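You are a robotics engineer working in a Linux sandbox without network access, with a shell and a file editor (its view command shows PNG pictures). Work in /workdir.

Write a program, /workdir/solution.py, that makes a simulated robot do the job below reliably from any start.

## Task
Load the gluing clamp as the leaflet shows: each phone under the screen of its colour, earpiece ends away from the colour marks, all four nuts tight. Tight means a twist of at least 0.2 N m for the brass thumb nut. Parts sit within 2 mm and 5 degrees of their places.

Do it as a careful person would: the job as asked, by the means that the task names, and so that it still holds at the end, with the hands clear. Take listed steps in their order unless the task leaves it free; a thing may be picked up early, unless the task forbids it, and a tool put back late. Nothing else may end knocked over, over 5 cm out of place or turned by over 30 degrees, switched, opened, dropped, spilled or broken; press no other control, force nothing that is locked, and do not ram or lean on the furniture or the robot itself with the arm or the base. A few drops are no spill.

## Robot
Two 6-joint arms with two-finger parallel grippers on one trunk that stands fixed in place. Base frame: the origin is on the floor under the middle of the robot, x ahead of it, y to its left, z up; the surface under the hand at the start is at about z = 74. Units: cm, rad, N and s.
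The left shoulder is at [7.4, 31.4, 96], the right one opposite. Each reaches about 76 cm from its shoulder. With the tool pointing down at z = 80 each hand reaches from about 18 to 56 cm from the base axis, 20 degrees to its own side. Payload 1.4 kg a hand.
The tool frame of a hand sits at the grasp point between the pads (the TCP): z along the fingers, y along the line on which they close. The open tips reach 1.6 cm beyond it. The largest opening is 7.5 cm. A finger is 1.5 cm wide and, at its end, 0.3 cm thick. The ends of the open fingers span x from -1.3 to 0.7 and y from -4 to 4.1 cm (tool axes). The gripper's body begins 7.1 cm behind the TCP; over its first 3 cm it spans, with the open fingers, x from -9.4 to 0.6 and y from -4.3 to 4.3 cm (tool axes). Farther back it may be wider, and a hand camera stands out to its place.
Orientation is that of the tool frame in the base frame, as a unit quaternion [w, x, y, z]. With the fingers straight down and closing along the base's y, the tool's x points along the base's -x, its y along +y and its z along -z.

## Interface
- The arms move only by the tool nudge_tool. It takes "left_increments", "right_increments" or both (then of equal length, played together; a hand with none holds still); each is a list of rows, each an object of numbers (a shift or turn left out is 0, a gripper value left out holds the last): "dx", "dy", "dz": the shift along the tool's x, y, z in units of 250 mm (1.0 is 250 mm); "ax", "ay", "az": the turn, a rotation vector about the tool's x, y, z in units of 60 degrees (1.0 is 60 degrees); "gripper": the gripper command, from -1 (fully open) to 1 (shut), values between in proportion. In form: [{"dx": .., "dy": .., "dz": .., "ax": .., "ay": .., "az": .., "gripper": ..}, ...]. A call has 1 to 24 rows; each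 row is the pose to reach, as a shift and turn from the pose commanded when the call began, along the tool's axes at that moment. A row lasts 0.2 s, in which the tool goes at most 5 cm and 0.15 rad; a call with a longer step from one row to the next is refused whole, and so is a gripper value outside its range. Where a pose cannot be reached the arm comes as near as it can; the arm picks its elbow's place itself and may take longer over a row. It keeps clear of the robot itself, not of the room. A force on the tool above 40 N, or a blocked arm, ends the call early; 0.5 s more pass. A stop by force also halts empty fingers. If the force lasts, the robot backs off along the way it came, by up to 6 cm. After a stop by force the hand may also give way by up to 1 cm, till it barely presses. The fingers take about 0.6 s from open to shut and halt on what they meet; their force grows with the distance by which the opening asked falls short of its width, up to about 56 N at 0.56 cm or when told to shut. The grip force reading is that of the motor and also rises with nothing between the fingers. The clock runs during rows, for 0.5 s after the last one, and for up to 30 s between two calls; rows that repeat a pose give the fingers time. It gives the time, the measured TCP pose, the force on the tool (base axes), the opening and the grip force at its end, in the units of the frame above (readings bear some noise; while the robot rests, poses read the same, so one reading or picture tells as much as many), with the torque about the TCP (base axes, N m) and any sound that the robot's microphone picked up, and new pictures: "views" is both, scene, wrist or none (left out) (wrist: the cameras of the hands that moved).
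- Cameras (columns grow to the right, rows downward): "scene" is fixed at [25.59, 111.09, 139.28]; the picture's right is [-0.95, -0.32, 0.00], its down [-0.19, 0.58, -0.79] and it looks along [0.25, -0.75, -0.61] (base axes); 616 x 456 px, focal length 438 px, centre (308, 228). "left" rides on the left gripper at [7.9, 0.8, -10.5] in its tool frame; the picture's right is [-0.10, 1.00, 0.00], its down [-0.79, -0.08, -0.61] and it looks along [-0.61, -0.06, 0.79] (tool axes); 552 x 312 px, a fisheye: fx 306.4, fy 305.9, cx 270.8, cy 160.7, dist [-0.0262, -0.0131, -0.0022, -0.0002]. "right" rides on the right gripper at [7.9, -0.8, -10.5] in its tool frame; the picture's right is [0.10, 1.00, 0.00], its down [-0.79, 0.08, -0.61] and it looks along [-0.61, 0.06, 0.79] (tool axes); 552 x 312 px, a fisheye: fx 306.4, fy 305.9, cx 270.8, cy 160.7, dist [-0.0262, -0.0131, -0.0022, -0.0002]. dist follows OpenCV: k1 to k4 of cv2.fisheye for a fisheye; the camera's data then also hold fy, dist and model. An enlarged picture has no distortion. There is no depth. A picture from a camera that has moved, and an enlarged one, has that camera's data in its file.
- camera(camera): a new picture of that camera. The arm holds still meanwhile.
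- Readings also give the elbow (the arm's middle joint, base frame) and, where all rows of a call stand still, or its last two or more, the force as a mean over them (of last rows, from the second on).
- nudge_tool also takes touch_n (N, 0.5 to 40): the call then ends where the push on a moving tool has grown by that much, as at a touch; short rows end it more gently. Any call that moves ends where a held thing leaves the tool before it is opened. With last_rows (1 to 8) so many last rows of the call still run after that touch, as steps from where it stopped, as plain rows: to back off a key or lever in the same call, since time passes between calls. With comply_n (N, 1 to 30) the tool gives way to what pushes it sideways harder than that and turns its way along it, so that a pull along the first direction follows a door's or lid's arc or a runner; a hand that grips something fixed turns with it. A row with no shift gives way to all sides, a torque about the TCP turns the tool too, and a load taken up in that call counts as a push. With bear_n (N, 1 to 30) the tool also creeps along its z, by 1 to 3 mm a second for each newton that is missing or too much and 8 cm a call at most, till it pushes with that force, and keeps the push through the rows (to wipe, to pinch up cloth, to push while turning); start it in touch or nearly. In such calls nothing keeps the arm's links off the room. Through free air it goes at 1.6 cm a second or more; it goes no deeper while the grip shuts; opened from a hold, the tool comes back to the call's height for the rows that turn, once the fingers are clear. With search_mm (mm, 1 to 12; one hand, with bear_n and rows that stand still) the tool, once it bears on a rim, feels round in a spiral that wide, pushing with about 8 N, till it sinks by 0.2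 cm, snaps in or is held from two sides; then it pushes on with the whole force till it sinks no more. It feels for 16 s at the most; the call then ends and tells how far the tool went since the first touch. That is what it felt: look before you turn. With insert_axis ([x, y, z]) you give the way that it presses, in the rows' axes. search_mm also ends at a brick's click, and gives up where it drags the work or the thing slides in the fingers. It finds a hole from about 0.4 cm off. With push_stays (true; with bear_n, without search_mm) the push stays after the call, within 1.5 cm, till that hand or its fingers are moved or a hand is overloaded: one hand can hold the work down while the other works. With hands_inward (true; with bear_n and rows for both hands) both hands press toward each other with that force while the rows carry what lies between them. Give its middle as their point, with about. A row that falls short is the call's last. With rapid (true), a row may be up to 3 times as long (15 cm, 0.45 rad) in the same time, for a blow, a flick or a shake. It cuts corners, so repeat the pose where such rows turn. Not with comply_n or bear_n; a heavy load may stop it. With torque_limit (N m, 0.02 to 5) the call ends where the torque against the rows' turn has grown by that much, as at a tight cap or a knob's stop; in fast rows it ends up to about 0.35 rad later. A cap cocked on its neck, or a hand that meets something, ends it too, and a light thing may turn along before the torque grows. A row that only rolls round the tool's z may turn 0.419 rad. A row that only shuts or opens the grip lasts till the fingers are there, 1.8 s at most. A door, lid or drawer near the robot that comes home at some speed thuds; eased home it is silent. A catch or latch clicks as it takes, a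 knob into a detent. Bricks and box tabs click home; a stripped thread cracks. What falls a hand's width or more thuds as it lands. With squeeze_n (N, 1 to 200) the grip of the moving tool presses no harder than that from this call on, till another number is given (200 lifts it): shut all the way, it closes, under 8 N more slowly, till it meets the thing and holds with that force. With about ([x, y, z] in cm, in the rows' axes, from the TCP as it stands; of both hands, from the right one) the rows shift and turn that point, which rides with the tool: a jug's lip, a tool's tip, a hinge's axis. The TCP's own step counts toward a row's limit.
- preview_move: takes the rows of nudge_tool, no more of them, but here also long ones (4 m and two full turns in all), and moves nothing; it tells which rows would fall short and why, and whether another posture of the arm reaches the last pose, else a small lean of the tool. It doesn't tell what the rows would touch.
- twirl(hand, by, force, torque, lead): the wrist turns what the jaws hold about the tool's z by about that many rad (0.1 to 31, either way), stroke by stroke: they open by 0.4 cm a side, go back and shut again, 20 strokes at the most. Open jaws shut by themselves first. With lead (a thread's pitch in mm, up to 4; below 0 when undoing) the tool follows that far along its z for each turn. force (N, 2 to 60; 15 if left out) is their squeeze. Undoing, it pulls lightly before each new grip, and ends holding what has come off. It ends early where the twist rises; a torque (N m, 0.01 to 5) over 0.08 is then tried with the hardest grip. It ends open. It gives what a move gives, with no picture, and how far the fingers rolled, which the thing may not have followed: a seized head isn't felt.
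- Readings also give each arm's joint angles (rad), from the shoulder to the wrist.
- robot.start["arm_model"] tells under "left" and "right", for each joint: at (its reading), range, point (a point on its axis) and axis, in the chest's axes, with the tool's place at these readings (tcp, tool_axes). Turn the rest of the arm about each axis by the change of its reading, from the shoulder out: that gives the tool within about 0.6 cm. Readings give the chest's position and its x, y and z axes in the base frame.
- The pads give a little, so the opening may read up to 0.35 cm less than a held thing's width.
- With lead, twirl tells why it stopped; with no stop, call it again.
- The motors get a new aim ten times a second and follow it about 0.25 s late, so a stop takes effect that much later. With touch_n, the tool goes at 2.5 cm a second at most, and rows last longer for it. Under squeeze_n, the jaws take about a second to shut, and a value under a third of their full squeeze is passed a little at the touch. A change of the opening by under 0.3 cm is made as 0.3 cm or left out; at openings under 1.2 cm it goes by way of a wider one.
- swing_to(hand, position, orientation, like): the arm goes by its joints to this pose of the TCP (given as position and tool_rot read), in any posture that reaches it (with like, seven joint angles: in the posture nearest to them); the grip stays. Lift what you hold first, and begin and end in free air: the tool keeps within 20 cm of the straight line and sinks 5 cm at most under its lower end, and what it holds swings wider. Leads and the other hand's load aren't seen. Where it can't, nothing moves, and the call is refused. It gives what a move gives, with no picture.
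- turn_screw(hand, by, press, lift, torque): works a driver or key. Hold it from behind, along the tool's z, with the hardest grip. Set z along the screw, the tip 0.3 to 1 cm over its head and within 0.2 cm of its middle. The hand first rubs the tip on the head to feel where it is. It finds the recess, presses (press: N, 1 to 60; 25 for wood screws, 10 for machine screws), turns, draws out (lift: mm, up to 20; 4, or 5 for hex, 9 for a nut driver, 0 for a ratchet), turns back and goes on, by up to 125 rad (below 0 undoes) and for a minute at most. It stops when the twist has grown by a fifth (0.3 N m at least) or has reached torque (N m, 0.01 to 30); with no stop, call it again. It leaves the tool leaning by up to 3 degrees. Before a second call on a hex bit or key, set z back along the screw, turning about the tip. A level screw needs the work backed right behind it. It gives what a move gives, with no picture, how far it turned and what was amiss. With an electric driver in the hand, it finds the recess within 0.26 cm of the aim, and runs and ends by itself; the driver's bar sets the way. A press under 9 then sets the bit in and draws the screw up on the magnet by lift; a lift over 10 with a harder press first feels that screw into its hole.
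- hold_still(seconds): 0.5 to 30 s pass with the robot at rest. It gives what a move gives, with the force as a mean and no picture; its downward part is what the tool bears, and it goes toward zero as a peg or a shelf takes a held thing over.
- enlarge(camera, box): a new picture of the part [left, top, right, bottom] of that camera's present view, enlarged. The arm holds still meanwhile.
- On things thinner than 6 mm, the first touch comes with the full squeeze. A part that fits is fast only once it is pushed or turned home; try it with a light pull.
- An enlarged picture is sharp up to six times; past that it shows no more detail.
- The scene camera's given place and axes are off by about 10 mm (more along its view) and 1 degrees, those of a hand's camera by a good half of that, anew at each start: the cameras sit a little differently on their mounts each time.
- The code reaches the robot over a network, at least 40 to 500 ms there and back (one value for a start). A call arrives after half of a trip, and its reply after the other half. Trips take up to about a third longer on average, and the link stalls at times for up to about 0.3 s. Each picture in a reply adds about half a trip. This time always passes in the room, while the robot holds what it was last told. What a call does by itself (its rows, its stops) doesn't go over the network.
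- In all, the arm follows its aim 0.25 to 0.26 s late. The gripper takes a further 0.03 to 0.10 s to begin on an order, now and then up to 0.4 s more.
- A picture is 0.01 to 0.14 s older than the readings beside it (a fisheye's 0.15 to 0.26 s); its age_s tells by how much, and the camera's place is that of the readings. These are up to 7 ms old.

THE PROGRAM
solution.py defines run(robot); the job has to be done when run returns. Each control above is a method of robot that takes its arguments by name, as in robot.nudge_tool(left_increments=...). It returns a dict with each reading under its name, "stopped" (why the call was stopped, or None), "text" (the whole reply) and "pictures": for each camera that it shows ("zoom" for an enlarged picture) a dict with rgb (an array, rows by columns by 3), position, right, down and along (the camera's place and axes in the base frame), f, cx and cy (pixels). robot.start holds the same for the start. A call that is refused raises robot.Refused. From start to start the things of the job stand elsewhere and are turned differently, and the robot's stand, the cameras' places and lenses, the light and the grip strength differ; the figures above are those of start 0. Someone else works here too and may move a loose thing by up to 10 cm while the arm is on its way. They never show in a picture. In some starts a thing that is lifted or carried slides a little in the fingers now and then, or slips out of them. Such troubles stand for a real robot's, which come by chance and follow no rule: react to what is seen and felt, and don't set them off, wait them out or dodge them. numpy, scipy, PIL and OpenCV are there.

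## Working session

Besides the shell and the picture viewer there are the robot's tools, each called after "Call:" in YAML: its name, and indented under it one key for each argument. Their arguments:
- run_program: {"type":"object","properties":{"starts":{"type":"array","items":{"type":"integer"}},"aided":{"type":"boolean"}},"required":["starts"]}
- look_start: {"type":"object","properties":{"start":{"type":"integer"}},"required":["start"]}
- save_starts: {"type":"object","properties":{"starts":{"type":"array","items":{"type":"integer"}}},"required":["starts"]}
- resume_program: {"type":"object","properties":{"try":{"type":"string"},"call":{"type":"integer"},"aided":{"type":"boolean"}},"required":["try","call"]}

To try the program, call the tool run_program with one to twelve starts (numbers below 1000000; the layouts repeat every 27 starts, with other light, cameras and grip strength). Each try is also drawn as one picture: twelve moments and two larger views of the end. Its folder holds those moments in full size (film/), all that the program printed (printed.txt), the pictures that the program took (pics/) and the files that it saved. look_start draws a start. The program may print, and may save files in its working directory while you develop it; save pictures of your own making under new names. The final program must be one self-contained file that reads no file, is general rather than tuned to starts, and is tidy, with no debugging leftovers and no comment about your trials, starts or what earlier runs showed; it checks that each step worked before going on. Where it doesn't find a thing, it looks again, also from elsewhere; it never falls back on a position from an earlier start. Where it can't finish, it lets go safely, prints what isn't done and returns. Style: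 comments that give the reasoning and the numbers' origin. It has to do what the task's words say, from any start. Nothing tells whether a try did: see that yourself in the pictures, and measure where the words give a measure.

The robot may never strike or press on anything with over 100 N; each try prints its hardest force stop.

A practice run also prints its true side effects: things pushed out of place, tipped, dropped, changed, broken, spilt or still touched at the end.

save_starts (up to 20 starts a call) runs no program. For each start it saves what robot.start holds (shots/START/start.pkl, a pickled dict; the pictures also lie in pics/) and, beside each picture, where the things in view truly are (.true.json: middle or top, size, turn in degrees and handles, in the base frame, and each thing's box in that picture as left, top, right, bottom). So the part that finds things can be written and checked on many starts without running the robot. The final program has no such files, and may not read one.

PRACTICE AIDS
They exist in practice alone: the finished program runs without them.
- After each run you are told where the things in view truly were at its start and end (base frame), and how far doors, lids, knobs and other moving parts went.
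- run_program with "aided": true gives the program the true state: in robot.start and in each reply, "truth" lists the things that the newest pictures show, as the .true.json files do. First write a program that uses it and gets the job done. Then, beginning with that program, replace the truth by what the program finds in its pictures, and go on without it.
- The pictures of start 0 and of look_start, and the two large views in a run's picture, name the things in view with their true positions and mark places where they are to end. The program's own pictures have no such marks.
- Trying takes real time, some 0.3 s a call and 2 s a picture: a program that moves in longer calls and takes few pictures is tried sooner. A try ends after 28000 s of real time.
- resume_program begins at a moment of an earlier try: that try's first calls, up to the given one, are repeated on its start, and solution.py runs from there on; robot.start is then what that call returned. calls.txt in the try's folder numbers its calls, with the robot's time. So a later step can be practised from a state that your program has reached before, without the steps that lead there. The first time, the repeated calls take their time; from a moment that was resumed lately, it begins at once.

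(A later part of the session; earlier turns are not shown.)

```bash
cd /workdir && cat src/60_bench.py
```

```text
# ---------------------------------------------------------------- the bench

# Spreads of a guess, as `fit` takes them.
LOOSE = (2.0, 2.0, 0.08, 0.1)  # at an unknown height
LYING = (1.0, 0.3, 0.03, 0.1)  # on the mat, or where it was last seen
LEVEL = (0.5, 0.01, 0.002, 0.05)  # flat on a known support
VIEW_BEND = 0.45  # with less of a bend at the elbow, the readings of the hand's pitch are off by degrees


class Thing:
    def __init__(self, shape, T):
        self.shape, self.T = shape, T
        self.seat = None  # its pose in the bed's frame, once it is in place
        self.held = None  # its pose in the tool frame, while a hand has it
        self.followed = False  # whether it has had a look of its own
        self.turned = 0.0  # how far it has been screwed on, in rad

    def covers(self, points, margin=0.0):
        return (np.abs(apply(inv(self.T), points)[..., :2]) < self.shape.half + margin).all(-1)

    def overlaps(self, other):
        return self.covers(other.T[:3, 3], 0.5) or other.covers(self.T[:3, 3], 0.5)


class Obstacles:
    """What a hand could run into: things, and points on them and on whatever else stands about."""

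    def __init__(self, things, others, level):
        self.things, self.level = things, level
        self.points = np.vstack([apply(t.T, t.shape.skin) for t in things] + others)

    def room(self, T, opening):
        """The least distance of the hand from them, but for those that the fingertips may stand on."""
        near, tips = self.points[norm(self.points[:, :2] - T[:2, 3]) < 20], apply(T, fingertips(opening))
        points, above = apply(inv(T), near), near[:, 2] > apply(T, TIP)[2] + 0.3
        fingers = min(body.clearance(points[above]).min(initial=9) for body in finger_bodies(opening))
        # A fingertip is thin enough to pass between the points of a face.
        if fingers < 0.75 and any((t.covers(tips, -0.15) & (apply(inv(t.T), tips)[:, 2] < -0.45)).any()
                                  for t in self.things):
            return -1
        return min(fingers, CAMERA_BODY.clearance(points).min(initial=9),
                   apply(T, CAMERA_BODY.vertices)[:, 2].min() - self.level - 0.4)


def like(shape, T, other):
    """Of the poses in which a shape looks the same as at T, the one with the nearest heading to the other."""
    angle = heading(inv(T) @ other)
    return T @ turn(z=angle - wrap(angle, shape.period) if shape.period else angle)


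def from_afar(shape):
    """A shape with the symmetry that this one seems to have: a screen's ends are much alike."""
    return PLATEN if shape.kind == 'screen' else shape


class Bench:
    """Knows where the things are, in one world frame to which both arms are calibrated."""

    # Views over each arm's half of the table, as `Arm.polar` takes them, and others for a second look.
    SWEEP = [(-40, 24, 94, 25, -8), (-40, 39, 93, 20, 0), (0, 38, 92, -15, 0),
             (0, 22, 94, 0, -8), (40, 27, 94, -25, -8), (35, 40, 92, -25, 0)]
    SECOND_SWEEP = [(-55, 34, 95, 0, 0), (-45, 44, 90, 10, 10), (-25, 45, 90, 0, 10), (-20, 30, 92, -40, -5),
                    (-15, 26, 90, 70, 0), (20, 30, 92, 45, -5), (20, 45, 90, 0, 10), (50, 42, 92, 10, 0)]

    def __init__(self, robot):
        self.robot = robot
        self.left, self.right = self.arms = Arm(robot, 'left'), Arm(robot, 'right')
        self.level = 74.0  # the table's height as the task gives it; the calibration refines it
        self.bed, self.things = None, []
        self.stands = []  # where screens have been taken off their stands
        self.random = np.random.default_rng(0)

    def park(self, arm):
        rest = arm.polar(-40, 26, self.level + 21)
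        if norm(arm.T[:3, 3] - rest[:3, 3]) > 5:
            arm.go(*self.route(arm, rest))

    def travel(self, arm, goal, **options):
        """Takes an empty hand to the goal over everything; the other arm makes way first."""
        self.park(self.arms[arm is self.left])
        arm.go(*self.route(arm, goal), **options)

    def route(self, arm, goal):
        """A nut on a stud's tip reaches 8.3 cm over the table, and the fingertips 1.8 below the TCP."""
        ends, z = (arm.T, goal), self.level + 11.5
        if norm((goal - arm.T)[:2, 3]) < 2 and norm(gap(*ends)[3:]) < 0.15:
            return [goal]
        return [arm.within_reach(shift(z=z - T[2, 3]) @ T) for T in ends if T[2, 3] < z - 1] + [goal]

    def tour(self, arm, goals):
        pictures = []
        for goal in goals:
            try:
                self.travel(arm, arm.within_reach(goal, VIEW_BEND), opening=7.5)
                pictures.append(arm.look())
            except Trouble as trouble:
                print('A view is left out:', trouble)
        return pictures

    def circle_round(self, arm, point):
        """Views that turn each joint differently, so that their errors can be told apart."""
        return self.tour(arm, [arm.view(point, distance, arm.bearing(point) + yaw * DEG, tilt * DEG)
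                               for distance, yaw, tilt in ((23, -55, 0), (27, -20, 25), (21, 0, 0), (23, 55, 0))])

    def detect(self, picture, shapes, fallen=False, trust=LYING):
        """The things of these shapes that the picture shows; of two in one place the likelier counts."""
        x, y, _ = picture.ground((270, 110), self.level)
        found, trust = [], LOOSE if fallen else trust
        for shape in shapes:
            for height in self.level + shape.top + np.array((-0.5, 1.3, 3.2) if fallen else (0,)):
                for T in picture.candidates(shape, shift(x, y, height), 28, COUNT.get(shape, 1) + 2):
                    seen = picture.sight(shape, T, 0.6, trust)
                    if seen.colour > 0.6:
                        seen = self.other_ways(picture, shape, seen, trust, leaning=fallen)
                    if seen.merit > 0.76 and seen.share > 0.55 and seen.cover > 0.55 and seen.count > 20:
                        found.append((Thing(shape, seen.T), seen))
        kept = []
        for thing, seen in sorted(found, key=lambda f: -f[1].merit):
            if thing.shape is BED or not any(other.shape is not BED and thing.overlaps(other) for other, _ in kept):
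                kept.append((thing, seen))
        return kept

    @staticmethod
    def other_ways(picture, shape, seen, trust, others=(), leaning=False):
        """The templates tell neither a screen's ends apart, nor how a thing leans."""
        if shape.kind == 'screen' and picture.right_way_round(shape, seen.T, others) < -0.15:
            seen = picture.sight(shape, seen.T @ turn(z=np.pi), 0.4, trust, others)
        tries = [seen]
        if shape is NUT and seen.share < 0.93:
            middle = seen.T[:3, 3] - (0, 0, 0.3)
            tries += [picture.sight(NUT, pose(middle, rot((*axis, 0))), 0.5, (1.0, 0.3, 0.3, 0.05), others)
                      for axis in np.vstack([circle(0.75, 8), [(0, 0)]])]
        elif leaning and seen.share < 0.8:
            tries += [picture.sight(shape, seen.T @ turn(*axis), 0.6, (1.0, 1.0, 0.2, 0.1), others)
                      for axis in circle(0.25, 4)]
        return max(tries, key=lambda s: s.share - 0.05 * slope(s.T))

    def calibrate(self, sightings):
        """Finds the arms' errors under which all views agree on where each landmark lies flat."""
        shapes = list(dict.fromkeys(shape for _, shape, _ in sightings))
        first = {shape: seen.T for _, shape, seen in sorted(sightings, key=lambda s: s[2].merit)}
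        # What the error model leaves over is about 0.1 cm and 0.003 rad.
        floor = np.diag([0.1] * 3 + [0.003] * 3) ** 2
        terms = [(self.arms.index(p.arm), p.q, shapes.index(shape),
                  inv(p.arm.true(p.q)) @ like(from_afar(shape), seen.T, first[shape]),
                  np.linalg.inv(np.linalg.cholesky(4 * seen.spread + floor))) for p, shape, seen in sightings]
        spreads = np.tile([0.04] * 6 + [0.012] * 3 + [0.008] * 3 + [0.25] * 3, 2)

        def misses(x):
            errors, places = x[:30].reshape(2, 15), x[31:].reshape(-1, 3)
            marks = [flat(u, v, x[30] + shape.top, yaw) for shape, (u, v, yaw) in zip(shapes, places)]
            out = np.array([W @ gap(marks[k], self.arms[i].true(q, errors[i]) @ T) for i, q, k, T, W in terms])
            # A landmark that was mistaken or moved must not pull the rest.
            out /= (1 + (out ** 2).sum(1, keepdims=True) / 12) ** 0.4
            return np.r_[out.ravel(), x[:30] / spreads, (x[30] - 74.0) / 0.3]
        start = np.r_[self.left.errors, self.right.errors, self.level,
                      np.ravel([(*first[shape][:2, 3], heading(first[shape])) for shape in shapes])]
        x = least_squares(misses, start, x_scale='jac', max_nfev=30, ftol=1e-4).x
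        self.left.errors, self.right.errors, self.level = x[:15], x[15:30], x[30]
        note('calibrated', x[30], '\n', x[:12] / DEG, x[12:15], '\n', x[15:27] / DEG, x[27:30], '\n', norm(misses(x)[:-31].reshape(-1, 6)))  # dev
        return {shape: flat(u, v, x[30] + shape.top, yaw) for shape, (u, v, yaw) in zip(shapes, x[31:].reshape(-1, 3))}

    def landmarks(self, pictures):
        """Sightings of the things that there is only one of."""
        shapes = [BED, *PHONE.values(), *SCREEN.values()]
        return [(picture, thing.shape, seen) for picture in pictures
                for thing, seen in self.detect(picture.arm.locate(picture), shapes, trust=LOOSE)
                if seen.share > 0.7 and seen.merit > 0.82]

    def survey(self):
        pictures, sightings = [], []
        for arm in (self.right, self.left):
            taken = self.tour(arm, [arm.polar(*view) for view in self.SWEEP])
            arm.settle_in(taken)
            found = self.landmarks(taken)
            if len(found) < 3 or not any(shape is BED for _, shape, _ in sightings + found) and arm is self.left:
                more = self.tour(arm, [arm.polar(*view) for view in self.SECOND_SWEEP])
                taken, found = taken + more, found + self.landmarks(more)
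            # The left arm loads the bed, so it is calibrated there; the right one at the screens.
            near = [seen.T[:3, 3] for _, shape, seen in found if shape.kind == ('bed', 'screen')[arm is self.right]]
            more = self.circle_round(arm, np.median(near, axis=0)) if near else []
            pictures, sightings = pictures + taken + more, sightings + found + self.landmarks(more)
        if not any(shape is BED for _, shape, _ in sightings):
            raise Trouble('the clamp bed was not found')
        self.bed = Thing(BED, self.calibrate(sightings)[BED])
        clues = self.clues(pictures, COUNT)
        self.take_stock(clues)
        for arm in (self.left, self.right):
            if self.missing(COUNT):
                clues += self.clues(self.tour(arm, [arm.polar(*view) for view in self.SECOND_SWEEP]), COUNT)
                self.take_stock(clues)

    def missing(self, shapes):
        """The shapes of which too few are known, and those that they could be taken for."""
        kinds = {shape.kind for shape in shapes if sum(t.shape is shape for t in self.things) < COUNT[shape]}
        return [shape for shape in COUNT if shape.kind in kinds]

    def mistaken(self, picture, thing, seen):
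        """Whether a known part of much the same size explains the picture in this place as well."""
        return any(picture.sight(t.shape, t.T, 0.4, LYING).merit > seen.merit - 0.03 for t in self.things
                   if t.shape.kind != thing.shape.kind and {t.shape, thing.shape}.isdisjoint((BAR, NUT))
                   and t.overlaps(thing))

    def clues(self, pictures, shapes, fallen=False):
        """Sightings of loose things. One that has fallen may lie beside the mat, on another or on the bed."""
        found = []
        for picture in pictures:
            for thing, seen in self.detect(picture.arm.locate(picture), shapes, fallen):
                u, v, _ = apply(inv(self.bed.T), thing.T[:3, 3])
                # Behind the bed stands the leaflet, with drawings of all the parts.
                if (u < 12 or abs(v) > 24) and -0.8 < thing.T[2, 3] - self.level - thing.shape.thick < 7.5:
                    found += [(thing, seen)] * (not self.mistaken(picture, thing, seen))
        return found

    def enter(self, clues):
        """Enters what two sightings agree on, in place of what they contradict; returns what was seen once."""
        groups = {}
        for thing, seen in sorted(clues, key=lambda c: np.trace(c[1].spread[:3, :3]) / (c[1].merit - 0.7) ** 2):
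            same = [t for t in groups if t.shape is thing.shape and norm((t.T - thing.T)[:3, 3]) < 1.3
                    and (t.shape is NUT or abs(wrap(heading(t.T) - heading(thing.T), np.pi)) < 0.3)]
            groups.setdefault((same + [thing])[0], []).append((seen.merit - 0.7) * seen.cover)
        ranked = sorted(groups, key=lambda t: -sum(groups[t]))
        stock = [thing for thing in self.things if thing.seat is not None]

        def fits(thing):
            # A thing may lie on another, but not in it, nor on one of its own kind.
            return sum(t.shape is thing.shape for t in stock) < COUNT[thing.shape] and not any(
                thing.overlaps(t) and (t.shape.kind == thing.shape.kind or abs((t.T - thing.T)[2, 3]) < 0.25)
                for t in stock)
        for thing in [t for t in ranked if len(groups[t]) > 1] + self.things:
            if fits(thing):
                stock.append(thing)
        self.things = stock
        note('stock', *['\n  %s %s %.0f t%.0f n%d v%.2f' % (t.shape.name, t.T[:3, 3], heading(t.T) / DEG, slope(t.T) / DEG, len(groups[t]), sum(groups[t])) + ' -' * (t not in stock) for t in ranked])  # dev
        return [thing for thing in ranked if fits(thing) and not thing.followed]

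    def take_stock(self, clues, fallen=False):
        """Enters the clues; a missing thing that was seen only once gets a look of its own."""
        for _ in range(5):
            leads = self.enter(clues)
            if not leads:
                break
            leads[0].followed = True
            pictures = self.tour(*self.view_of(leads[0].T[:3, 3], 22, self.random.choice((-25, 25))))
            clues += self.clues(pictures, self.missing([leads[0].shape]), fallen)

    def nearer(self, point):
        return min(self.arms, key=lambda arm: norm((point - arm.chain.base)[:2]))

    def view_of(self, point, distance, yaw):
        """The nearer arm, and a view of the point from that many degrees off its bearing."""
        arm = self.nearer(point)
        # Tilting the hand brings the camera nearer to a far point, and tilting it back to a near one.
        tilts = np.arange(0, 0.6, 0.1) * np.sign(norm((point - arm.chain.base)[:2]) - 36)
        views = [arm.view(point, distance, arm.bearing(point) + yaw * DEG, tilt) for tilt in tilts]
        views = [lifted(T, max(0, self.level + 10.5 - T[2, 3])) for T in views]
        return arm, [next((T for T in views if arm.reaches(T, VIEW_BEND)), views[-1])]

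    def search(self, shapes, near=None):
        """Looks for missing things: round the place where one was last, else over the whole table."""
        if near is None:
            # Each time from other places, since glare may whiten a thing from one side.
            tours = [(arm, [arm.polar(*view + self.random.uniform(-1, 1, 5) * (8, 2, 2, 20, 5))])
                     for sweep in (self.SECOND_SWEEP, self.SWEEP) for arm in self.arms for view in sweep]
        else:
            tours = [self.view_of(near, *view) for view in ((27, 0), (29, 50), (29, -50), (21, 20))]
        clues = []
        for tour in tours:
            if self.missing(shapes):
                clues += self.clues(self.tour(*tour), self.missing(shapes), True)
                self.take_stock(clues, True)

    def lose(self, thing):
        """Looks for a thing on whatever lies under its last place, and failing that, round about."""
        points = self.obstacles(thing).points
        under = points[thing.covers(points) & (points[:, 2] < thing.T[2, 3]), 2]
        thing.T = flat(*thing.T[:2, 3], under.max(initial=self.level + 0.4) + thing.shape.thick, heading(thing.T))
        thing.seat, near, agreed = None, thing.T[:3, 3], 0
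        for yaw, radius in ((-20, 6), (20, 1.0)):
            for picture in self.tour(*self.view_of(thing.T[:3, 3], 21, yaw)):
                before, seen = thing.T, self.spot(picture, thing, radius, LOOSE)
                agreed += bool(seen and norm((thing.T - before)[:3, 3]) < radius
                               and not self.mistaken(picture, thing, seen))
        if agreed < 2:
            self.things = [t for t in self.things if t is not thing]
            self.search([thing.shape], near)

    def look_at(self, thing):
        """Refreshes a thing's place; it may have been moved by up to 10 cm."""
        if not any(self.spot(picture, thing, 13) for picture in self.tour(*self.view_of(thing.T[:3, 3], 21, 0))):
            self.lose(thing)
            raise Trouble(f'the {thing.shape.name} was not where it had been seen')

    def over(self, thing):
        """The bodies that may hide some of a thing."""
        return [(t.shape.solids[0], t.T) for t in self.things if (t.T - thing.T)[2, 3] > 0.1]

    def spot(self, picture, thing, radius, trust=LYING):
        """Looks for a thing within the radius of its last place; takes and returns the nearest good match."""
        shape, others, found = thing.shape, self.over(thing), []
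        rivals = [t for t in self.things if t is not thing and t.shape.kind == shape.kind]
        yaws = heading(thing.T) + np.arange(-3, 4) * 0.6 / norm(shape.half) if radius < 5 and shape.period else None
        guesses = [like(from_afar(shape), T, thing.T)
                   for T in picture.candidates(shape, shift(*thing.T[:3, 3]), radius, 3, others, yaws)]
        for T, reach in [(thing.T, 0.15), (thing.T, 0.5)] + [(T, 0.5) for T in guesses]:
            if any(t.covers(T[:3, 3]) and (t.T - T)[2, 3] > -0.25 for t in rivals):
                continue
            seen = picture.sight(shape, T, reach, trust, others)
            seen = self.other_ways(picture, shape, seen, trust, others, trust is LOOSE)
            note('  spot?', shape.name, seen.share, seen.colour, seen.cover, seen.count, gap(thing.T, seen.T))  # dev
            # Glare may take a face's colour, but leaves its edges.
            if (seen.share > 0.55 and seen.merit > 0.66 or seen.share > 0.8 and seen.colour > 0.1) \
                    and seen.cover > 0.35 and seen.count > 30:
                found.append(seen)
        seen = max(found, key=lambda s: s.share + s.colour / 2 - 0.01 * norm((s.T - thing.T)[:2, 3]), default=None)
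        if seen:
            seen = picture.polish(shape, seen, trust, others)
            shown(picture, shape, seen)  # dev
            note('  spot', shape.name, seen.share, seen.colour, seen.cover, seen.count, gap(thing.T, like(shape, seen.T, thing.T)))  # dev
            thing.T = like(shape, seen.T, thing.T)
        return seen

    def spot_bed(self, picture):
        """Refreshes the bed's pose, and with it those of the things in place on it."""
        others = [(t.shape.solids[0], t.T) for t in self.things]
        trust = (0.5, 0.3, 0.015, 0.03)
        seen = picture.polish(BED, picture.sight(BED, self.bed.T, 0.5, trust, others), trust, others)
        if seen.share < 0.7:
            tries = picture.candidates(BED, self.bed.T, 12, 2, others, np.arange(-12, 13) * 0.03)
            tries += [self.bed.T @ shift(u, v) for u, v in circle(0.6, 4)]
            # The hand's pitch is the least sure of the readings.
            tries += [picture.T @ turn(x=by) @ inv(picture.T) @ self.bed.T for by in (-0.09, -0.045, 0.045, 0.09)]
            seen = max([seen] + [picture.sight(BED, T, 0.5, (1.0, 0.5, 0.02, 0.05), others) for T in tries],
                       key=lambda s: s.share - 0.5 * slope(inv(self.bed.T) @ s.T))
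        note('  bed', seen.share, seen.count, gap(self.bed.T, seen.T), np.sqrt(np.diag(seen.spread))[:3])  # dev
        shown(picture, BED, seen)  # dev
        if seen.share < 0.5 or seen.count < 50:
            return False
        self.move_bed(seen.T)
        return True

    def move_bed(self, T):
        self.bed.T = T
        for thing in self.things:
            if thing.seat is not None:
                thing.T = T @ thing.seat

    def obstacles(self, but=None):
        others = [apply(T, STAND) for T in self.stands]
        # The robot itself, with the room that preview_move asks for: the trunk's front edge and the arms' columns.
        others.append(np.c_[np.full(84, 14.5), np.arange(-42, 42), np.full(84, 83.0)])
        others += [arm.chain.base + prism(circle(7), z, z + 2) for arm in self.arms for z in range(84, 104, 4)]
        return Obstacles([t for t in self.things + [self.bed] if t is not but], others, self.level)
```

```bash
cd /workdir && cat src/70_hands.py
```

```text
# ---------------------------------------------------------------- moving the parts

SQUEEZE = {'phone': 20, 'screen': 12, 'pad': 6, 'platen': 20, 'bar': 50, 'nut': 20}
CLOSE_UP = (115, 0, 427, 312)  # the square of the fisheye's picture round the fingers
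TILTS = np.array([0, 8, 16, 23, 29, 34, 39]) * DEG  # beyond these the camera sees a flat part almost edge on
STEEP_TILTS = np.r_[TILTS, 43 * DEG, 47 * DEG]  # at 53 degrees it would be as low as the fingertips


def cost_of(way):
    return way[0]


def pinch(depth, along, yaw, tilt):
    """The tool's pose in a part's frame, with the tips that far under its top face and ahead of its middle."""
    return shift(z=-depth) @ turn(z=yaw) @ shift(along) @ tool_axes(0, tilt) @ shift(*-TIP)


def nut_pinch(depth, yaw, tilt):
    """The pads reach 1.3 cm ahead of the tips when upright, and less the more they tilt.

    Tilted back, as for a nut that has tipped over, the hand swings about the middle of the nut's rim.
    """
    ahead = max(tilt, 0)
    return flat(0, 0, -0.45, yaw) @ turn(y=ahead - tilt) @ pinch(depth - 0.45, -0.55 + 0.6 * ahead, 0, ahead)


@lru_cache
def pinches(shape):
    """Ways to hold a part across its width, each with a cost, cheapest first."""
    if shape is NUT:
        ways = [((tilt / 0.7) ** 2, nut_pinch(1.1, yaw, tilt))
                for tilt in np.r_[STEEP_TILTS, np.arange(-60, 0, 10) * DEG] for yaw in np.arange(0, 360, 15) * DEG]
    elif shape is BAR:
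        # Tilted, and held toward its far end, a bar shows the hole in that end between the fingers.
        ways = [(((tilt - 0.28) / 0.15) ** 2 + ((along - 3) / 2) ** 2, pinch(0.9, along, yaw, tilt))
                for tilt in TILTS[2:5] for along in range(1, 5) for yaw in (0, np.pi)]
    else:
        # A hold a little short of the middle lets the camera see both ends.
        ways = [((tilt / 0.5) ** 2 + ((along + 1.3 - tilt) / 2.4) ** 2, pinch(shape.thick, along, yaw, tilt))
                for tilt in TILTS for along in np.arange(-4.3, 1.8, 0.5) for yaw in (0, np.pi)]
    return sorted(ways, key=cost_of)


@lru_cache
def shoves(shape):
    """Ways to push a part over the mat: the fingertips' way, and the part's pose after each cm, in its frame.

    The part slides along the force, and turns by the force's moment over the square of its friction's
    mean lever. Within 0.4 rad of a side's normal the fingers do not slip.
    """
    (a, b), ways = shape.half, []
    spots = [((a, 1), (1, 0)), ((a, 0), (1, 0)), ((a - 1.2, b), (0, 1)), ((a - 3, b), (0, 1)), ((0, b), (0, 1))]
    for point, normal in {(tuple(np.multiply(p, s)), tuple(np.multiply(n, s))) for p, n in spots for s in CORNERS}:
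        point, normal = np.r_[point, 0], np.r_[normal, 0]
        for aside in (-0.4, 0, 0.4):
            force = -rot((0, 0, aside)) @ normal
            spin = np.cross(point, force) / (0.65 * norm(shape.half)) ** 2
            step = flat(*np.r_[force, spin[2]] / norm(force + np.cross(spin, point)))
            poses = [np.linalg.matrix_power(step, n) for n in (0, *range(11))]
            ways.append(([point + 1.6 * normal] + [apply(T, point + 0.25 * normal) for T in poses[1:]], poses))
    return ways


def span(shape):
    """The opening to go round a part: little for the wide ones, for there is little room beside the studs."""
    return 2 * shape.half[1] + {NUT: 2.4, BAR: 1.6}.get(shape, 0.9)


class Hands(Bench):
    """Picks parts up and lays them down."""

    def __init__(self, robot):
        super().__init__(robot)
        self.load = None  # the arm, the thing in its hand and where that lay
        self.attempt, self.failed = None, []  # the tool's pose in the step at hand, and in those that went wrong

    def pose_cost(self, arm, T, opening, obstacles):
        """How awkward a tool pose is; infinite where it is out of reach or runs into something."""
        slack = arm.slack(arm.solve(lifted(T, 1)))
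        room = min(obstacles.room(T, opening), arm.headroom(T, opening)) if slack > 0 else -1
        if room < -0.15:
            return np.inf
        # Poses like those that failed are shunned, so that the same failure is not met for ever.
        shunned = sum(np.exp(-norm(gap(T, other) / np.repeat((1.5, 0.25), 3)) ** 2) for other in self.failed)
        return 3 * ramp(room, 0.7, -0.15) ** 2 + 1.5 * ramp(slack, 0.3, 0) ** 2 + 2 * shunned

    def endings(self, arm, shape, goal, hold):
        """Poses that serve as well as the goal, each with a cost."""
        if shape is NUT:
            # Let go on the mat with a lean of up to 0.5 rad, a nut falls upright; the hand then tilts back less.
            hand = hold @ turn(y=np.pi)
            lean = max(0, -np.arcsin(hand[2, 0]) - 0.55)
            upright = flat(*goal[:3, 3], arm.bearing(goal[:3, 3]))
            return [(abs(by) / 2 + lean, upright @ turn(z=by) @ turn(y=-lean) @ turn(z=-heading(hand)))
                    for by in (0, -0.7, 0.7, -1.4, 1.4) if not lean or goal[2, 3] < self.level + 5]
        # A bar's holes take the studs' tips even when it is rolled, which gains 0.45 cm of reach a degree.
        rolls = np.arange(-10, 11) * DEG if shape is BAR else [0]
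        mouth = shift(z=-0.75)
        return [((roll / 0.06) ** 2, goal @ turn(z=yaw) @ mouth @ turn(x=roll) @ inv(mouth))
                for yaw in np.arange(0, 2 * np.pi, shape.period) for roll in sorted(rolls, key=abs)]

    def best_hold(self, arm, thing, start, goal):
        """The cheapest (cost, hold, end pose) to take a thing from a pose, or from anywhere, to another; or None."""
        shape, obstacles, best = thing.shape, self.obstacles(thing), (np.inf,)
        for cost, hold in pinches(shape):
            if cost > best[0]:
                break
            if start is not None:
                ground = max(apply(start, shape.solids[0].vertices)[:, 2].min() - 0.5 * (shape is NUT), self.level - 0.1)
                if apply(start @ hold, fingertips(span(shape)))[:, 2].min() < ground - 0.3:
                    continue
                cost += self.pose_cost(arm, start @ hold, span(shape), obstacles)
            for extra, T in self.endings(arm, shape, goal, hold):
                if cost + extra < best[0]:
                    total = cost + extra + self.pose_cost(arm, T @ hold, span(shape), obstacles)
                    best = min(best, (total, hold, T), key=cost_of)
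        return best if best[0] < np.inf else None

    def approach(self, arm, thing, hold):
        """Looks at a thing from over the hold. False where it lies too differently for the plan."""
        planned, back = thing.T, min(1, thing.shape.half[0] / 6)
        self.travel(arm, arm.within_reach(lifted(planned @ hold @ shift(back, 0, -1.5), 3)), opening=span(thing.shape))
        picture = arm.look()
        if not self.spot(picture, thing, 13):
            self.lose(thing)
            raise Trouble(f'the {thing.shape.name} was not where it had been seen')
        d = gap(planned, thing.T)
        return norm(d[:3]) < 1.2 and norm(d[3:]) < (0.25 if thing.shape is NUT else 0.12)

    def pick(self, arm, thing, hold):
        shape, back, self.attempt = thing.shape, inv(hold), thing.T @ hold

        def look():
            before = thing.T
            if not self.spot(arm.look(CLOSE_UP), thing, 1.5) or abs(gap(before, thing.T)[5]) > 0.2:
                raise Trouble(f'the {shape.name} does not lie between the fingers as planned')
            return (arm.T @ back - thing.T)[2, 3]
        arm.line_up(back, thing.T, shape.thick + 1.0, 0.4)
        look()
        arm.line_up(back, thing.T, shape.thick + 1.0, 0.12)
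        # Beside a stand or a nut, the mat does not stop the tips at the right depth.
        aloft = apply(thing.T @ hold, TIP)[2] > self.level + 0.65
        arm.lower((arm.T @ back - thing.T)[2, 3] - 0.2 * aloft)
        height = look()
        for _ in range(3):
            if height > 0.3 * shape.thick:
                arm.lower_further(height)
                height = look()
        note('before grip', slope(hold) / DEG, gap(thing.T @ hold, arm.T))  # dev
        if height > 0.65 * shape.thick:
            raise Trouble(f'the fingers did not get down beside the {shape.name}')
        arm.relax()
        arm.grip(0, SQUEEZE[shape.kind])
        note('gripped', arm.opening, arm.reply[arm.side + '_grip_force'], gap(thing.T @ hold, arm.T))  # dev
        if not self.holds(arm, shape):
            raise Trouble(f'the fingers missed the {shape.name}')
        self.load, thing.held = (arm, thing, thing.T), inv(arm.T) @ thing.T
        thing.held[1, 3] = 0
        self.withdraw(arm, 2.5)
        self.spot_held(arm, arm.look(CLOSE_UP), thing, 0.3)

    @staticmethod
    def holds(arm, shape):
        """The opening reads up to 0.35 cm less than a held thing's width, and foam gives more."""
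        return -(0.9 if shape is PAD else 0.45) < arm.opening - 2 * shape.half[1] < 0.2

    def spot_held(self, arm, picture, thing, reach=0.1):
        """Refreshes the pose in the hand: a part may slide along the fingers or tip between them."""
        if not self.holds(arm, thing.shape):
            raise Trouble(f'the {thing.shape.name} has left the fingers')
        shape = make_pad(arm.opening + 0.03) if thing.shape is PAD else thing.shape
        thing.T, trust = arm.T @ thing.held, (0.3, 0.3, 0.05, 0.03)
        seen = picture.sight(shape, thing.T, reach, trust)
        # A bar's long edges fit wherever it has slid to.
        if seen.share < 0.75 or shape is BAR:
            pivot = shift(apply(inv(thing.held), TIP)[0])
            guesses = [thing.T @ pivot @ turn(y=tip) @ inv(pivot) @ shift(u, 0, w)
                       for u in (-1.2, -0.6, -0.25, 0, 0.25, 0.6, 1.2)
                       for w, tip in ((0, 0), (-0.4, 0), (0, -0.25), (0, -0.1), (0, 0.1), (0, 0.25))[:1 if seen.share > 0.75 else 6]]
            other = max((picture.sight(shape, T, 0.3, trust) for T in guesses), key=lambda s: s.share)
            seen = other if other.share > seen.share + 0.05 else seen
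        note('  held', seen.share, seen.colour, seen.count, gap(thing.T, seen.T), np.sqrt(np.diag(seen.spread))[:3])  # dev
        shown(picture, thing.shape, seen)  # dev
        if seen.share < 0.5:
            raise Trouble(f'the {shape.name} is not made out in the fingers')
        thing.T, thing.held = seen.T, inv(arm.T) @ seen.T

    def carry(self, arm, thing, goal):
        """As low as clears everything, and by a lane before the bed, so that a slip does no harm."""
        held = thing.held
        start, obstacles = arm.T @ held, self.obstacles(thing)
        (_, a, _), (_, b, _) = (apply(inv(self.bed.T), T[:3, 3]) for T in (start, goal))
        lane = []
        if thing.shape not in (BAR, NUT) and abs(b) < 16 < abs(a):
            lane = [apply(self.bed.T, (u, v, 0))[:2] for u, v in ((-14, np.sign(a) * 21), (-14, b / 2), (-5, 0.7 * b))]
        for z in max(start[2, 3], goal[2, 3] + 2.3) + np.array([0, 1.5, 3, 4.5, 6, 7.5]):
            stops = [lifted(start, z - start[2, 3])] + [pose((*p, z), goal[:3, :3]) for p in lane + [goal[:2, 3]]]
            stops = [arm.within_reach(T @ inv(held)) for T in stops + [lifted(goal, 2.3)]]
            way = [arm.true(q) for q in arm.rows_through(stops, 1.5)]
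            if all(thing.shape.solids[0].clearance(apply(inv(T @ held), obstacles.points)).min() > 0.9
                   and obstacles.room(T, round(arm.opening, 1)) > 0.1 for T in way):
                break
        note('carry at', z)  # dev
        try:
            arm.go(*stops)
        finally:
            thing.T = arm.T @ held

    def release(self, arm, thing):
        arm.grip(span(thing.shape))
        self.load = None

    @staticmethod
    def withdraw(arm, height=4):
        arm.go(arm.within_reach(lifted(arm.T, height)), speed=1.5)

    def set_down(self, arm, thing, goal):
        """Lays the held thing down where a few millimetres do not matter."""
        self.carry(arm, thing, goal)
        self.spot_held(arm, arm.look(CLOSE_UP), thing)
        arm.line_up(thing.held, goal, 1.0, 0.2)
        arm.lower((arm.T @ thing.held - goal)[2, 3] + 0.15)
        arm.relax()
        thing.T = arm.T @ thing.held
        self.release(arm, thing)
        self.spot(arm.look(CLOSE_UP), thing, 1.5)
        note('set down', gap(goal, thing.T) * [1, 1, 1, 57, 57, 57])  # dev
        self.withdraw(arm)

    def miss(self, arm, thing, end):
        """How far the held thing is from a pose in the bed's frame; both are measured in one picture."""
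        picture = arm.look(CLOSE_UP)
        self.spot_held(arm, picture, thing)
        if not (self.spot_bed(picture) or self.spot_bed(arm.look())):
            raise Trouble('the bed is not made out')
        miss = gap(end, inv(self.bed.T) @ thing.T)
        note('miss', miss * [1, 1, 1, 57, 57, 57])  # dev
        return miss

    def hover(self, arm, thing, end, miss):
        """Lines the held thing up over its place; returns its height over it."""
        for _ in range(3):
            if not arm.line_up(thing.held, self.bed.T @ end, 1.0, 0.05):
                break
            miss = self.miss(arm, thing, end)
        return miss[2]

    def lay(self, arm, thing, end):
        """Lands a flat part, anew till it is within the play of its nest."""
        miss = self.miss(arm, thing, end)
        if thing.shape.kind == 'screen':
            # Tips that stand out under a screen meet the phone's rim first; it drops the rest.
            end = lifted(end, max(0, -apply(inv(thing.held), TIP)[2] - thing.shape.thick))
        for attempt in range(7):
            arm.lower(self.hover(arm, thing, end, miss))
            miss = self.miss(arm, thing, end)
            if miss[2] > 0.1 and norm(miss[:2]) < 0.2:
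                arm.lower_further(0.4)
                miss = self.miss(arm, thing, end)
            arm.relax()
            if miss[2] < 0.3 and norm(miss[:2]) < 0.08 + 0.012 * attempt and abs(miss[5]) < 0.02:
                return
        raise Trouble(f'the {thing.shape.name} does not land in its place')

    def work_down(self, arm, thing, end, height, depth):
        """Lowers a bar or a nut to that depth under the studs' tips, with a wiggle wherever it hangs."""
        idle = 0
        while idle < 2:
            before, step = arm.T, min(max(height, 0) + 0.9, height + depth)
            arm.lower(step)
            if (before - arm.T)[2, 3] < step - 0.3 or idle:
                arm.wiggle(0.9 + 0.7 * idle if thing.shape is BAR else 0.6 + 0.3 * idle)
            miss = self.miss(arm, thing, end)
            # One end of a bar may hang while the other goes down; 0.01 rad of its slope is noise.
            last, height = height, miss[2] + (thing.shape is BAR) * STUD_V * max(0, abs(miss[3]) - 0.01)
            if norm(miss[:2]) > 0.9:
                break
            if height < 0.3 - depth:
                return height
            idle = idle + 1 if height > min(last, 0) - 0.3 else 0
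        self.withdraw(arm, 1 - miss[2])

    def thread(self, arm, thing, end, seat):
        """Brings a bar or a nut from the studs' tips at `end` down to its seat."""
        depth = (end - seat)[2, 3]
        # The distance from the camera is the least sure, so the studs are felt for to either side of it.
        # A bar's far hole looks 0.2 cm nearer than it is.
        steps = np.array([0, 1, -1, 0, 2, -2, 1, -1])
        for offset in 0.25 * steps - 0.2 if thing.shape is BAR else 0.35 * steps[:6]:
            ahead = unit((inv(self.bed.T) @ arm.T)[:3, 0] * (-1, -1, 0))
            aim = shift(*offset * ahead) @ end
            height = self.hover(arm, thing, aim, self.miss(arm, thing, aim))
            height = self.work_down(arm, thing, end, height, min(depth, 1.7))
            if height is not None and thing.shape is BAR:
                height = self.work_down(arm, thing, end, height, depth - 0.15)
            if height is not None:
                return arm.relax()
        raise Trouble(f'the {thing.shape.name} does not go onto its studs')

    def put(self, arm, thing, end, seat):
        """Lands the held thing at `end`, from where it goes to its seat; both are in the bed's frame."""
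        self.carry(arm, thing, self.bed.T @ end)
        self.attempt = self.bed.T @ end @ inv(thing.held)
        if thing.shape in (BAR, NUT):
            self.thread(arm, thing, end, seat)
        else:
            self.lay(arm, thing, end)
        self.release(arm, thing)
        thing.T = self.bed.T @ like(thing.shape, seat, end)
        self.check(arm.look(CLOSE_UP), thing, seat)
        self.withdraw(arm)

    def check(self, picture, thing, seat):
        """Enters a thing as in place or not, as the picture shows it."""
        shape, thing.seat = thing.shape, None
        seen = self.spot(picture, thing, 1.5)
        if not (seen and self.spot_bed(picture)):
            return False
        place = like(shape, inv(self.bed.T) @ thing.T, seat)
        if shape in (BAR, NUT):
            # The studs hold it in place, if only it is down on them.
            side, height, angle = 0.5, 0.35, 0.06 if shape is BAR else 0.15
        else:
            # A nest or a phone's lips leave 0.05 cm of play; the rest may use 0.15 of the 0.2 allowed.
            side, height, angle = 0.15 if shape in (PAD, PLATEN) else 0.11, 0.13, 0.035
            # Seen at a slant, height and distance trade off; a thing that lies flat settles that.
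            guess = self.bed.T @ flat(*place[:2, 3], seat[2, 3], heading(place))
            level = picture.sight(shape, guess, 0.3, LEVEL, self.over(thing))
            note('  free', seen.share, level.share, gap(seat, place) * [1, 1, 1, 57, 57, 57])  # dev
            if level.share > seen.share - 0.06:
                place = inv(self.bed.T) @ level.T
        miss = gap(seat, place)
        note('CHECK', shape.name, miss * [1, 1, 1, 57, 57, 57])  # dev
        if norm(miss[:2]) < side and miss[2] < height and norm(miss[3:]) < angle:
            thing.seat = place
        return thing.seat is not None

    def push(self, arm, thing, way, end):
        """Pushes a thing to `end` with the shut fingertips; the way and the end are in its frame."""
        planned, self.attempt = thing.T, thing.T @ way[0]
        self.travel(arm, arm.within_reach(lifted(planned @ pose(UP, way[0][:3, :3]), 3.5)), opening=7.5)
        # From here the thing's height is known in this posture's own errors.
        self.spot(arm.look(), thing, 1.5)
        start = flat(*thing.T[:3, 3], heading(thing.T))
        arm.grip(0, SQUEEZE['pad'])
        arm.go(arm.within_reach(lifted(start @ way[0], 3)))
        arm.line_up(inv(way[0]), start, 1.3, 0.2)
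        arm.lower((arm.T - start @ way[0])[2, 3] - 0.15)
        note('pressing', arm.reply[arm.side + '_ft_force'], gap(start @ way[0], arm.T))  # dev
        thing.T = start @ end
        aims, _ = arm.lead([arm.solve(start @ T) for T in way[1:]])
        arm.play(np.repeat(aims + aims[-1:], 2, axis=0))
        note('dragged', arm.reply[arm.side + '_ft_force'], gap(start @ way[-1], arm.T))  # dev
        arm.go(start @ way[-2], lifted(start @ way[-2], 3), speed=1.5)
        note('predicted', gap(start, thing.T) * [1, 1, 1, 57, 57, 57])  # dev
```

```bash
cd /workdir && sed -n 200,224p src/20_shapes.py; cat src/40_kin.py; sed -n 1,70p src/50_arm.py
```

```text
@lru_cache(64)
def finger_bodies(opening):
    tip = [(0, 0, 1.6), (0, 0.3, 1.6), (-1.3, 0, 1.5), (-1.3, 0.3, 1.5)]
    neck = [(0, 0, -0.5), (0, 0.7, -0.5), (-3.1, 0, -0.5), (-3.1, 0.5, -0.5)]
    root = [(0, 0, -7), (0, 3.3, -7), (-8.7, 0, -7), (-8.7, 1.5, -7)]
    bodies = [Solid([(FACE + x, side * (opening / 2 + y), z) for x, y, z in part])
              for side in (-1, 1) for part in (tip + neck, neck + root)]
    return bodies + [Solid(prism([(x, y) for x in (0.6, -9.4) for y in (-4.6, 4.6)], -12, -6.3))]


def fingertips(opening):
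    return [TIP + (x, side * (opening / 2 + 0.1), 0) for x in (0, -1.1) for side in (-1, 1)]


# The camera is a cube of 2.3 cm on a strut; 0.4 cm is added for its mount's play.
CAMERA_BODY = Solid([(x, y, z) for x, z in ((8.9, -9.3), (10.8, -11.7), (8.4, -13.6), (0, -13.6), (0, -11.5))
                     for y in (-2.4, 2.4)])
PHONE = {colour: make_phone(colour) for colour in COLOURS}
SCREEN = {colour: make_screen(colour) for colour in COLOURS}
PLATEN = make_slab('platen', 5.7, 2.75, 0.8, 0.27, 'black', 'black')
PAD, BAR, NUT, BED = make_pad(), make_bar(), make_nut(), make_bed()
STAND = prism(grid(-4, 4, -1.8, 1.8, 0.6), -0.3, -0.7)  # points of a screen's stand, in the screen's frame
COUNT = {**dict.fromkeys([*PHONE.values(), *SCREEN.values()], 1), PAD: 3, PLATEN: 3, BAR: 2, NUT: 4}


# ---------------------------------------------------------------- the arms

def camera_pose(data):
    return pose(data['position'], rot(rotvec(np.array([data['right'], data['down'], data['along']]).T)))


class Chain:
    """An arm's kinematics: a swivel, three pitch joints in one plane, a wrist yaw and a roll."""

    def __init__(self, start, side):
        model = start['arm_model'][side]
        self.used = [i for i, axis in enumerate(model['axis']) if norm(np.array(axis)) > 0.5]
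        # One arm counts its swivel, wrist yaw and roll the other way round.
        mirror = -np.sign(model['axis'][0][2])
        self.sense = np.array([mirror, 1, 1, 1, mirror, mirror])
        q, points = self.angles(model['at']), np.array(model['point'])[self.used] + start['chest position']
        self.low, self.high = np.sort([self.angles(end) for end in np.array(model['range']).T], axis=0)
        self.base = points[0] * (1, 1, 0)
        R = self.axes(q)
        # The wrist centre is where the roll axis meets that of the wrist yaw.
        points[4] = points[5] + R[:, 2] * ((points[4] - points[5]) @ R[:, 2])
        plane = apply(turn(z=q[0]), points[1:5] - self.base) @ (1j, 0, 1)
        # In the arm's plane, as complex numbers (up + i outward), each link at pitch 0.
        self.shoulder, self.links = plane[0], np.diff(plane) / np.exp(1j * np.cumsum(q[1:4]))
        self.hand = (np.array(model['tcp']) + start['chest position'] - points[4]) @ R * (1, 0, 1)

    def angles(self, reading):
        middle = np.array([0, 0, 0, 0, np.pi / 2, 0])
        return middle + self.sense * (np.array(reading)[self.used] - middle)

    @staticmethod
    def axes(q):
        return rot((0, 0, -q[0])) @ rot((0, q[1:4].sum(), 0)) @ rot((np.pi / 2 - q[4], 0, 0)) @ rot((0, 0, -q[5]))

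    def pivots(self, q):
        return self.shoulder + np.r_[0, np.cumsum(self.links * np.exp(1j * np.cumsum(q[1:4])))]

    def forward(self, q):
        wrist, R = self.pivots(q)[-1], self.axes(q)
        return pose(self.base + (wrist.imag * np.cos(q[0]), -wrist.imag * np.sin(q[0]), wrist.real) + R @ self.hand, R)

    def inverse(self, T):
        """The joint angles with the elbow up; too far a pose gives a straight elbow."""
        x, y, z = T[:3, 3] - T[:3, :3] @ self.hand - self.base
        swivel = -np.arctan2(y, x)
        R = rot((0, 0, swivel)) @ T[:3, :3]
        pitch = np.pi + np.arctan2(-R[0, 2], -R[2, 2])
        yaw, roll = np.pi / 2 + np.arcsin(R[1, 2]), -np.arctan2(R[1, 0], R[1, 1])
        span = z + 1j * np.hypot(x, y) - self.shoulder - self.links[2] * np.exp(1j * pitch)
        a, b = np.abs(self.links[:2])
        bend = np.arccos(np.clip((abs(span) ** 2 - a * a - b * b) / (2 * a * b), -1, 1))
        elbow = bend - np.angle(self.links[1] / self.links[0])
        shoulder = np.angle(span / (self.links[0] + self.links[1] * np.exp(1j * elbow)))
        return np.array([swivel, shoulder, elbow, pitch - shoulder - elbow, yaw, roll])

    def jacobian(self, q):
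        T = self.forward(q)
        return np.array([gap(T, self.forward(q + d)) for d in 1e-4 * np.eye(6)]).T / 1e-4


class Trouble(Exception):
    """A step did not work out."""


class Short(Trouble):
    """The arm did not quite get to a row's pose."""


def tool_axes(yaw, tilt=0.0, lean=0.0):
    """Fingers down, the camera looking along `yaw`; `tilt` swings the tips that way, `lean` to its left."""
    return turn(z=yaw) @ turn(y=-tilt) @ turn(x=lean) @ turn(y=np.pi)


class Arm:
    """Commands an arm in joint space, since its friction and its errors are those of the joints."""

    # Measured friction, in degrees of command: a joint rests within BAND of BIAS, trails by that much
    # as it slides, and begins to move under a pulse of one row of KICK. All are corrected in use.
    BIAS = np.array([0, -0.2, -0.5, 0, 0, 0]) * DEG
    BAND = np.array([0.4, 1.55, 1.1, 0.7, 0.7, 0.8]) * DEG
    KICK = np.array([1.2, 3.2, 1.6, 1.2, 1.25, 1.3]) * DEG
    # The joints' turns in a hop: they raise the tool by 2.5 cm, and cancel each other sideways.
    HOP = np.array([1.2, -2.0, -2.0, 2.6, 2.6, 2.4]) * DEG
    SHOULDER = np.eye(6)[1]

    def __init__(self, robot, side):
        self.robot, self.side, self.chain = robot, side, Chain(robot.start, side)
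        self.bias, self.band, self.kick = self.BIAS, self.BAND, np.array([self.KICK] * 2)
        self.errors, self.aim, self.mat = np.zeros(15), None, None
        self.take(robot.start)
        # The mount as the robot takes it to be, and as measured against the fingers.
        self.mount = self.given_mount = inv(self.T) @ camera_pose(robot.start['pictures'][side])

    def take(self, reply):
        """The readings of the angles are good to 0.0006 rad; those of the position, to 0.01 cm, refine them."""
        self.reply, self.opening = reply, reply[self.side + '_opening']
        q, (w, x, y, z) = self.chain.angles(reply[self.side + '_joint angles']), reply[self.side + '_tool_rot']
        read = pose(reply[self.side + '_position'], Rotation.from_quat((x, y, z, w)).as_matrix())
        weights = np.repeat((0.0006 / 0.01, 1), 3)
        J, miss = self.chain.jacobian(q) * weights[:, None], gap(self.chain.forward(q), read) * weights
        self.q = q + np.linalg.solve(J.T @ J + np.eye(6), J.T @ miss)

    # The readings' errors: an offset at each joint, sag at the three pitch joints that grows with
    # the hand's distance from them, and a small turn and shift of the hand.
    def bend(self, q, errors):
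        out = self.chain.pivots(q).imag
        return errors[:6] + np.r_[0, errors[6:9] * (out[3] - out[:3]) / 30, 0, 0]

    def true(self, q, errors=None):
        errors = self.errors if errors is None else errors
        return self.chain.forward(q + self.bend(q, errors)) @ pose(errors[12:], rot(errors[9:12]))

    def solve(self, T):
        q = self.chain.inverse(T @ inv(pose(self.errors[12:], rot(self.errors[9:12]))))
        return q - self.bend(q - self.errors[:6], self.errors)

    @property
    def T(self):
        return self.true(self.q)

    def slack(self, q, bend=0.3):
        """How far the joints are from their ends, less room to command past the friction, in rad.

        The elbow keeps a bend; 0.3 rad of it costs only 0.6 cm of reach.
        """
        straight = -np.angle(self.chain.links[1] / self.chain.links[0])
        return min((q - self.chain.low).min() - 0.04, (self.chain.high - q).min() - 0.04, q[2] - straight - bend)
```

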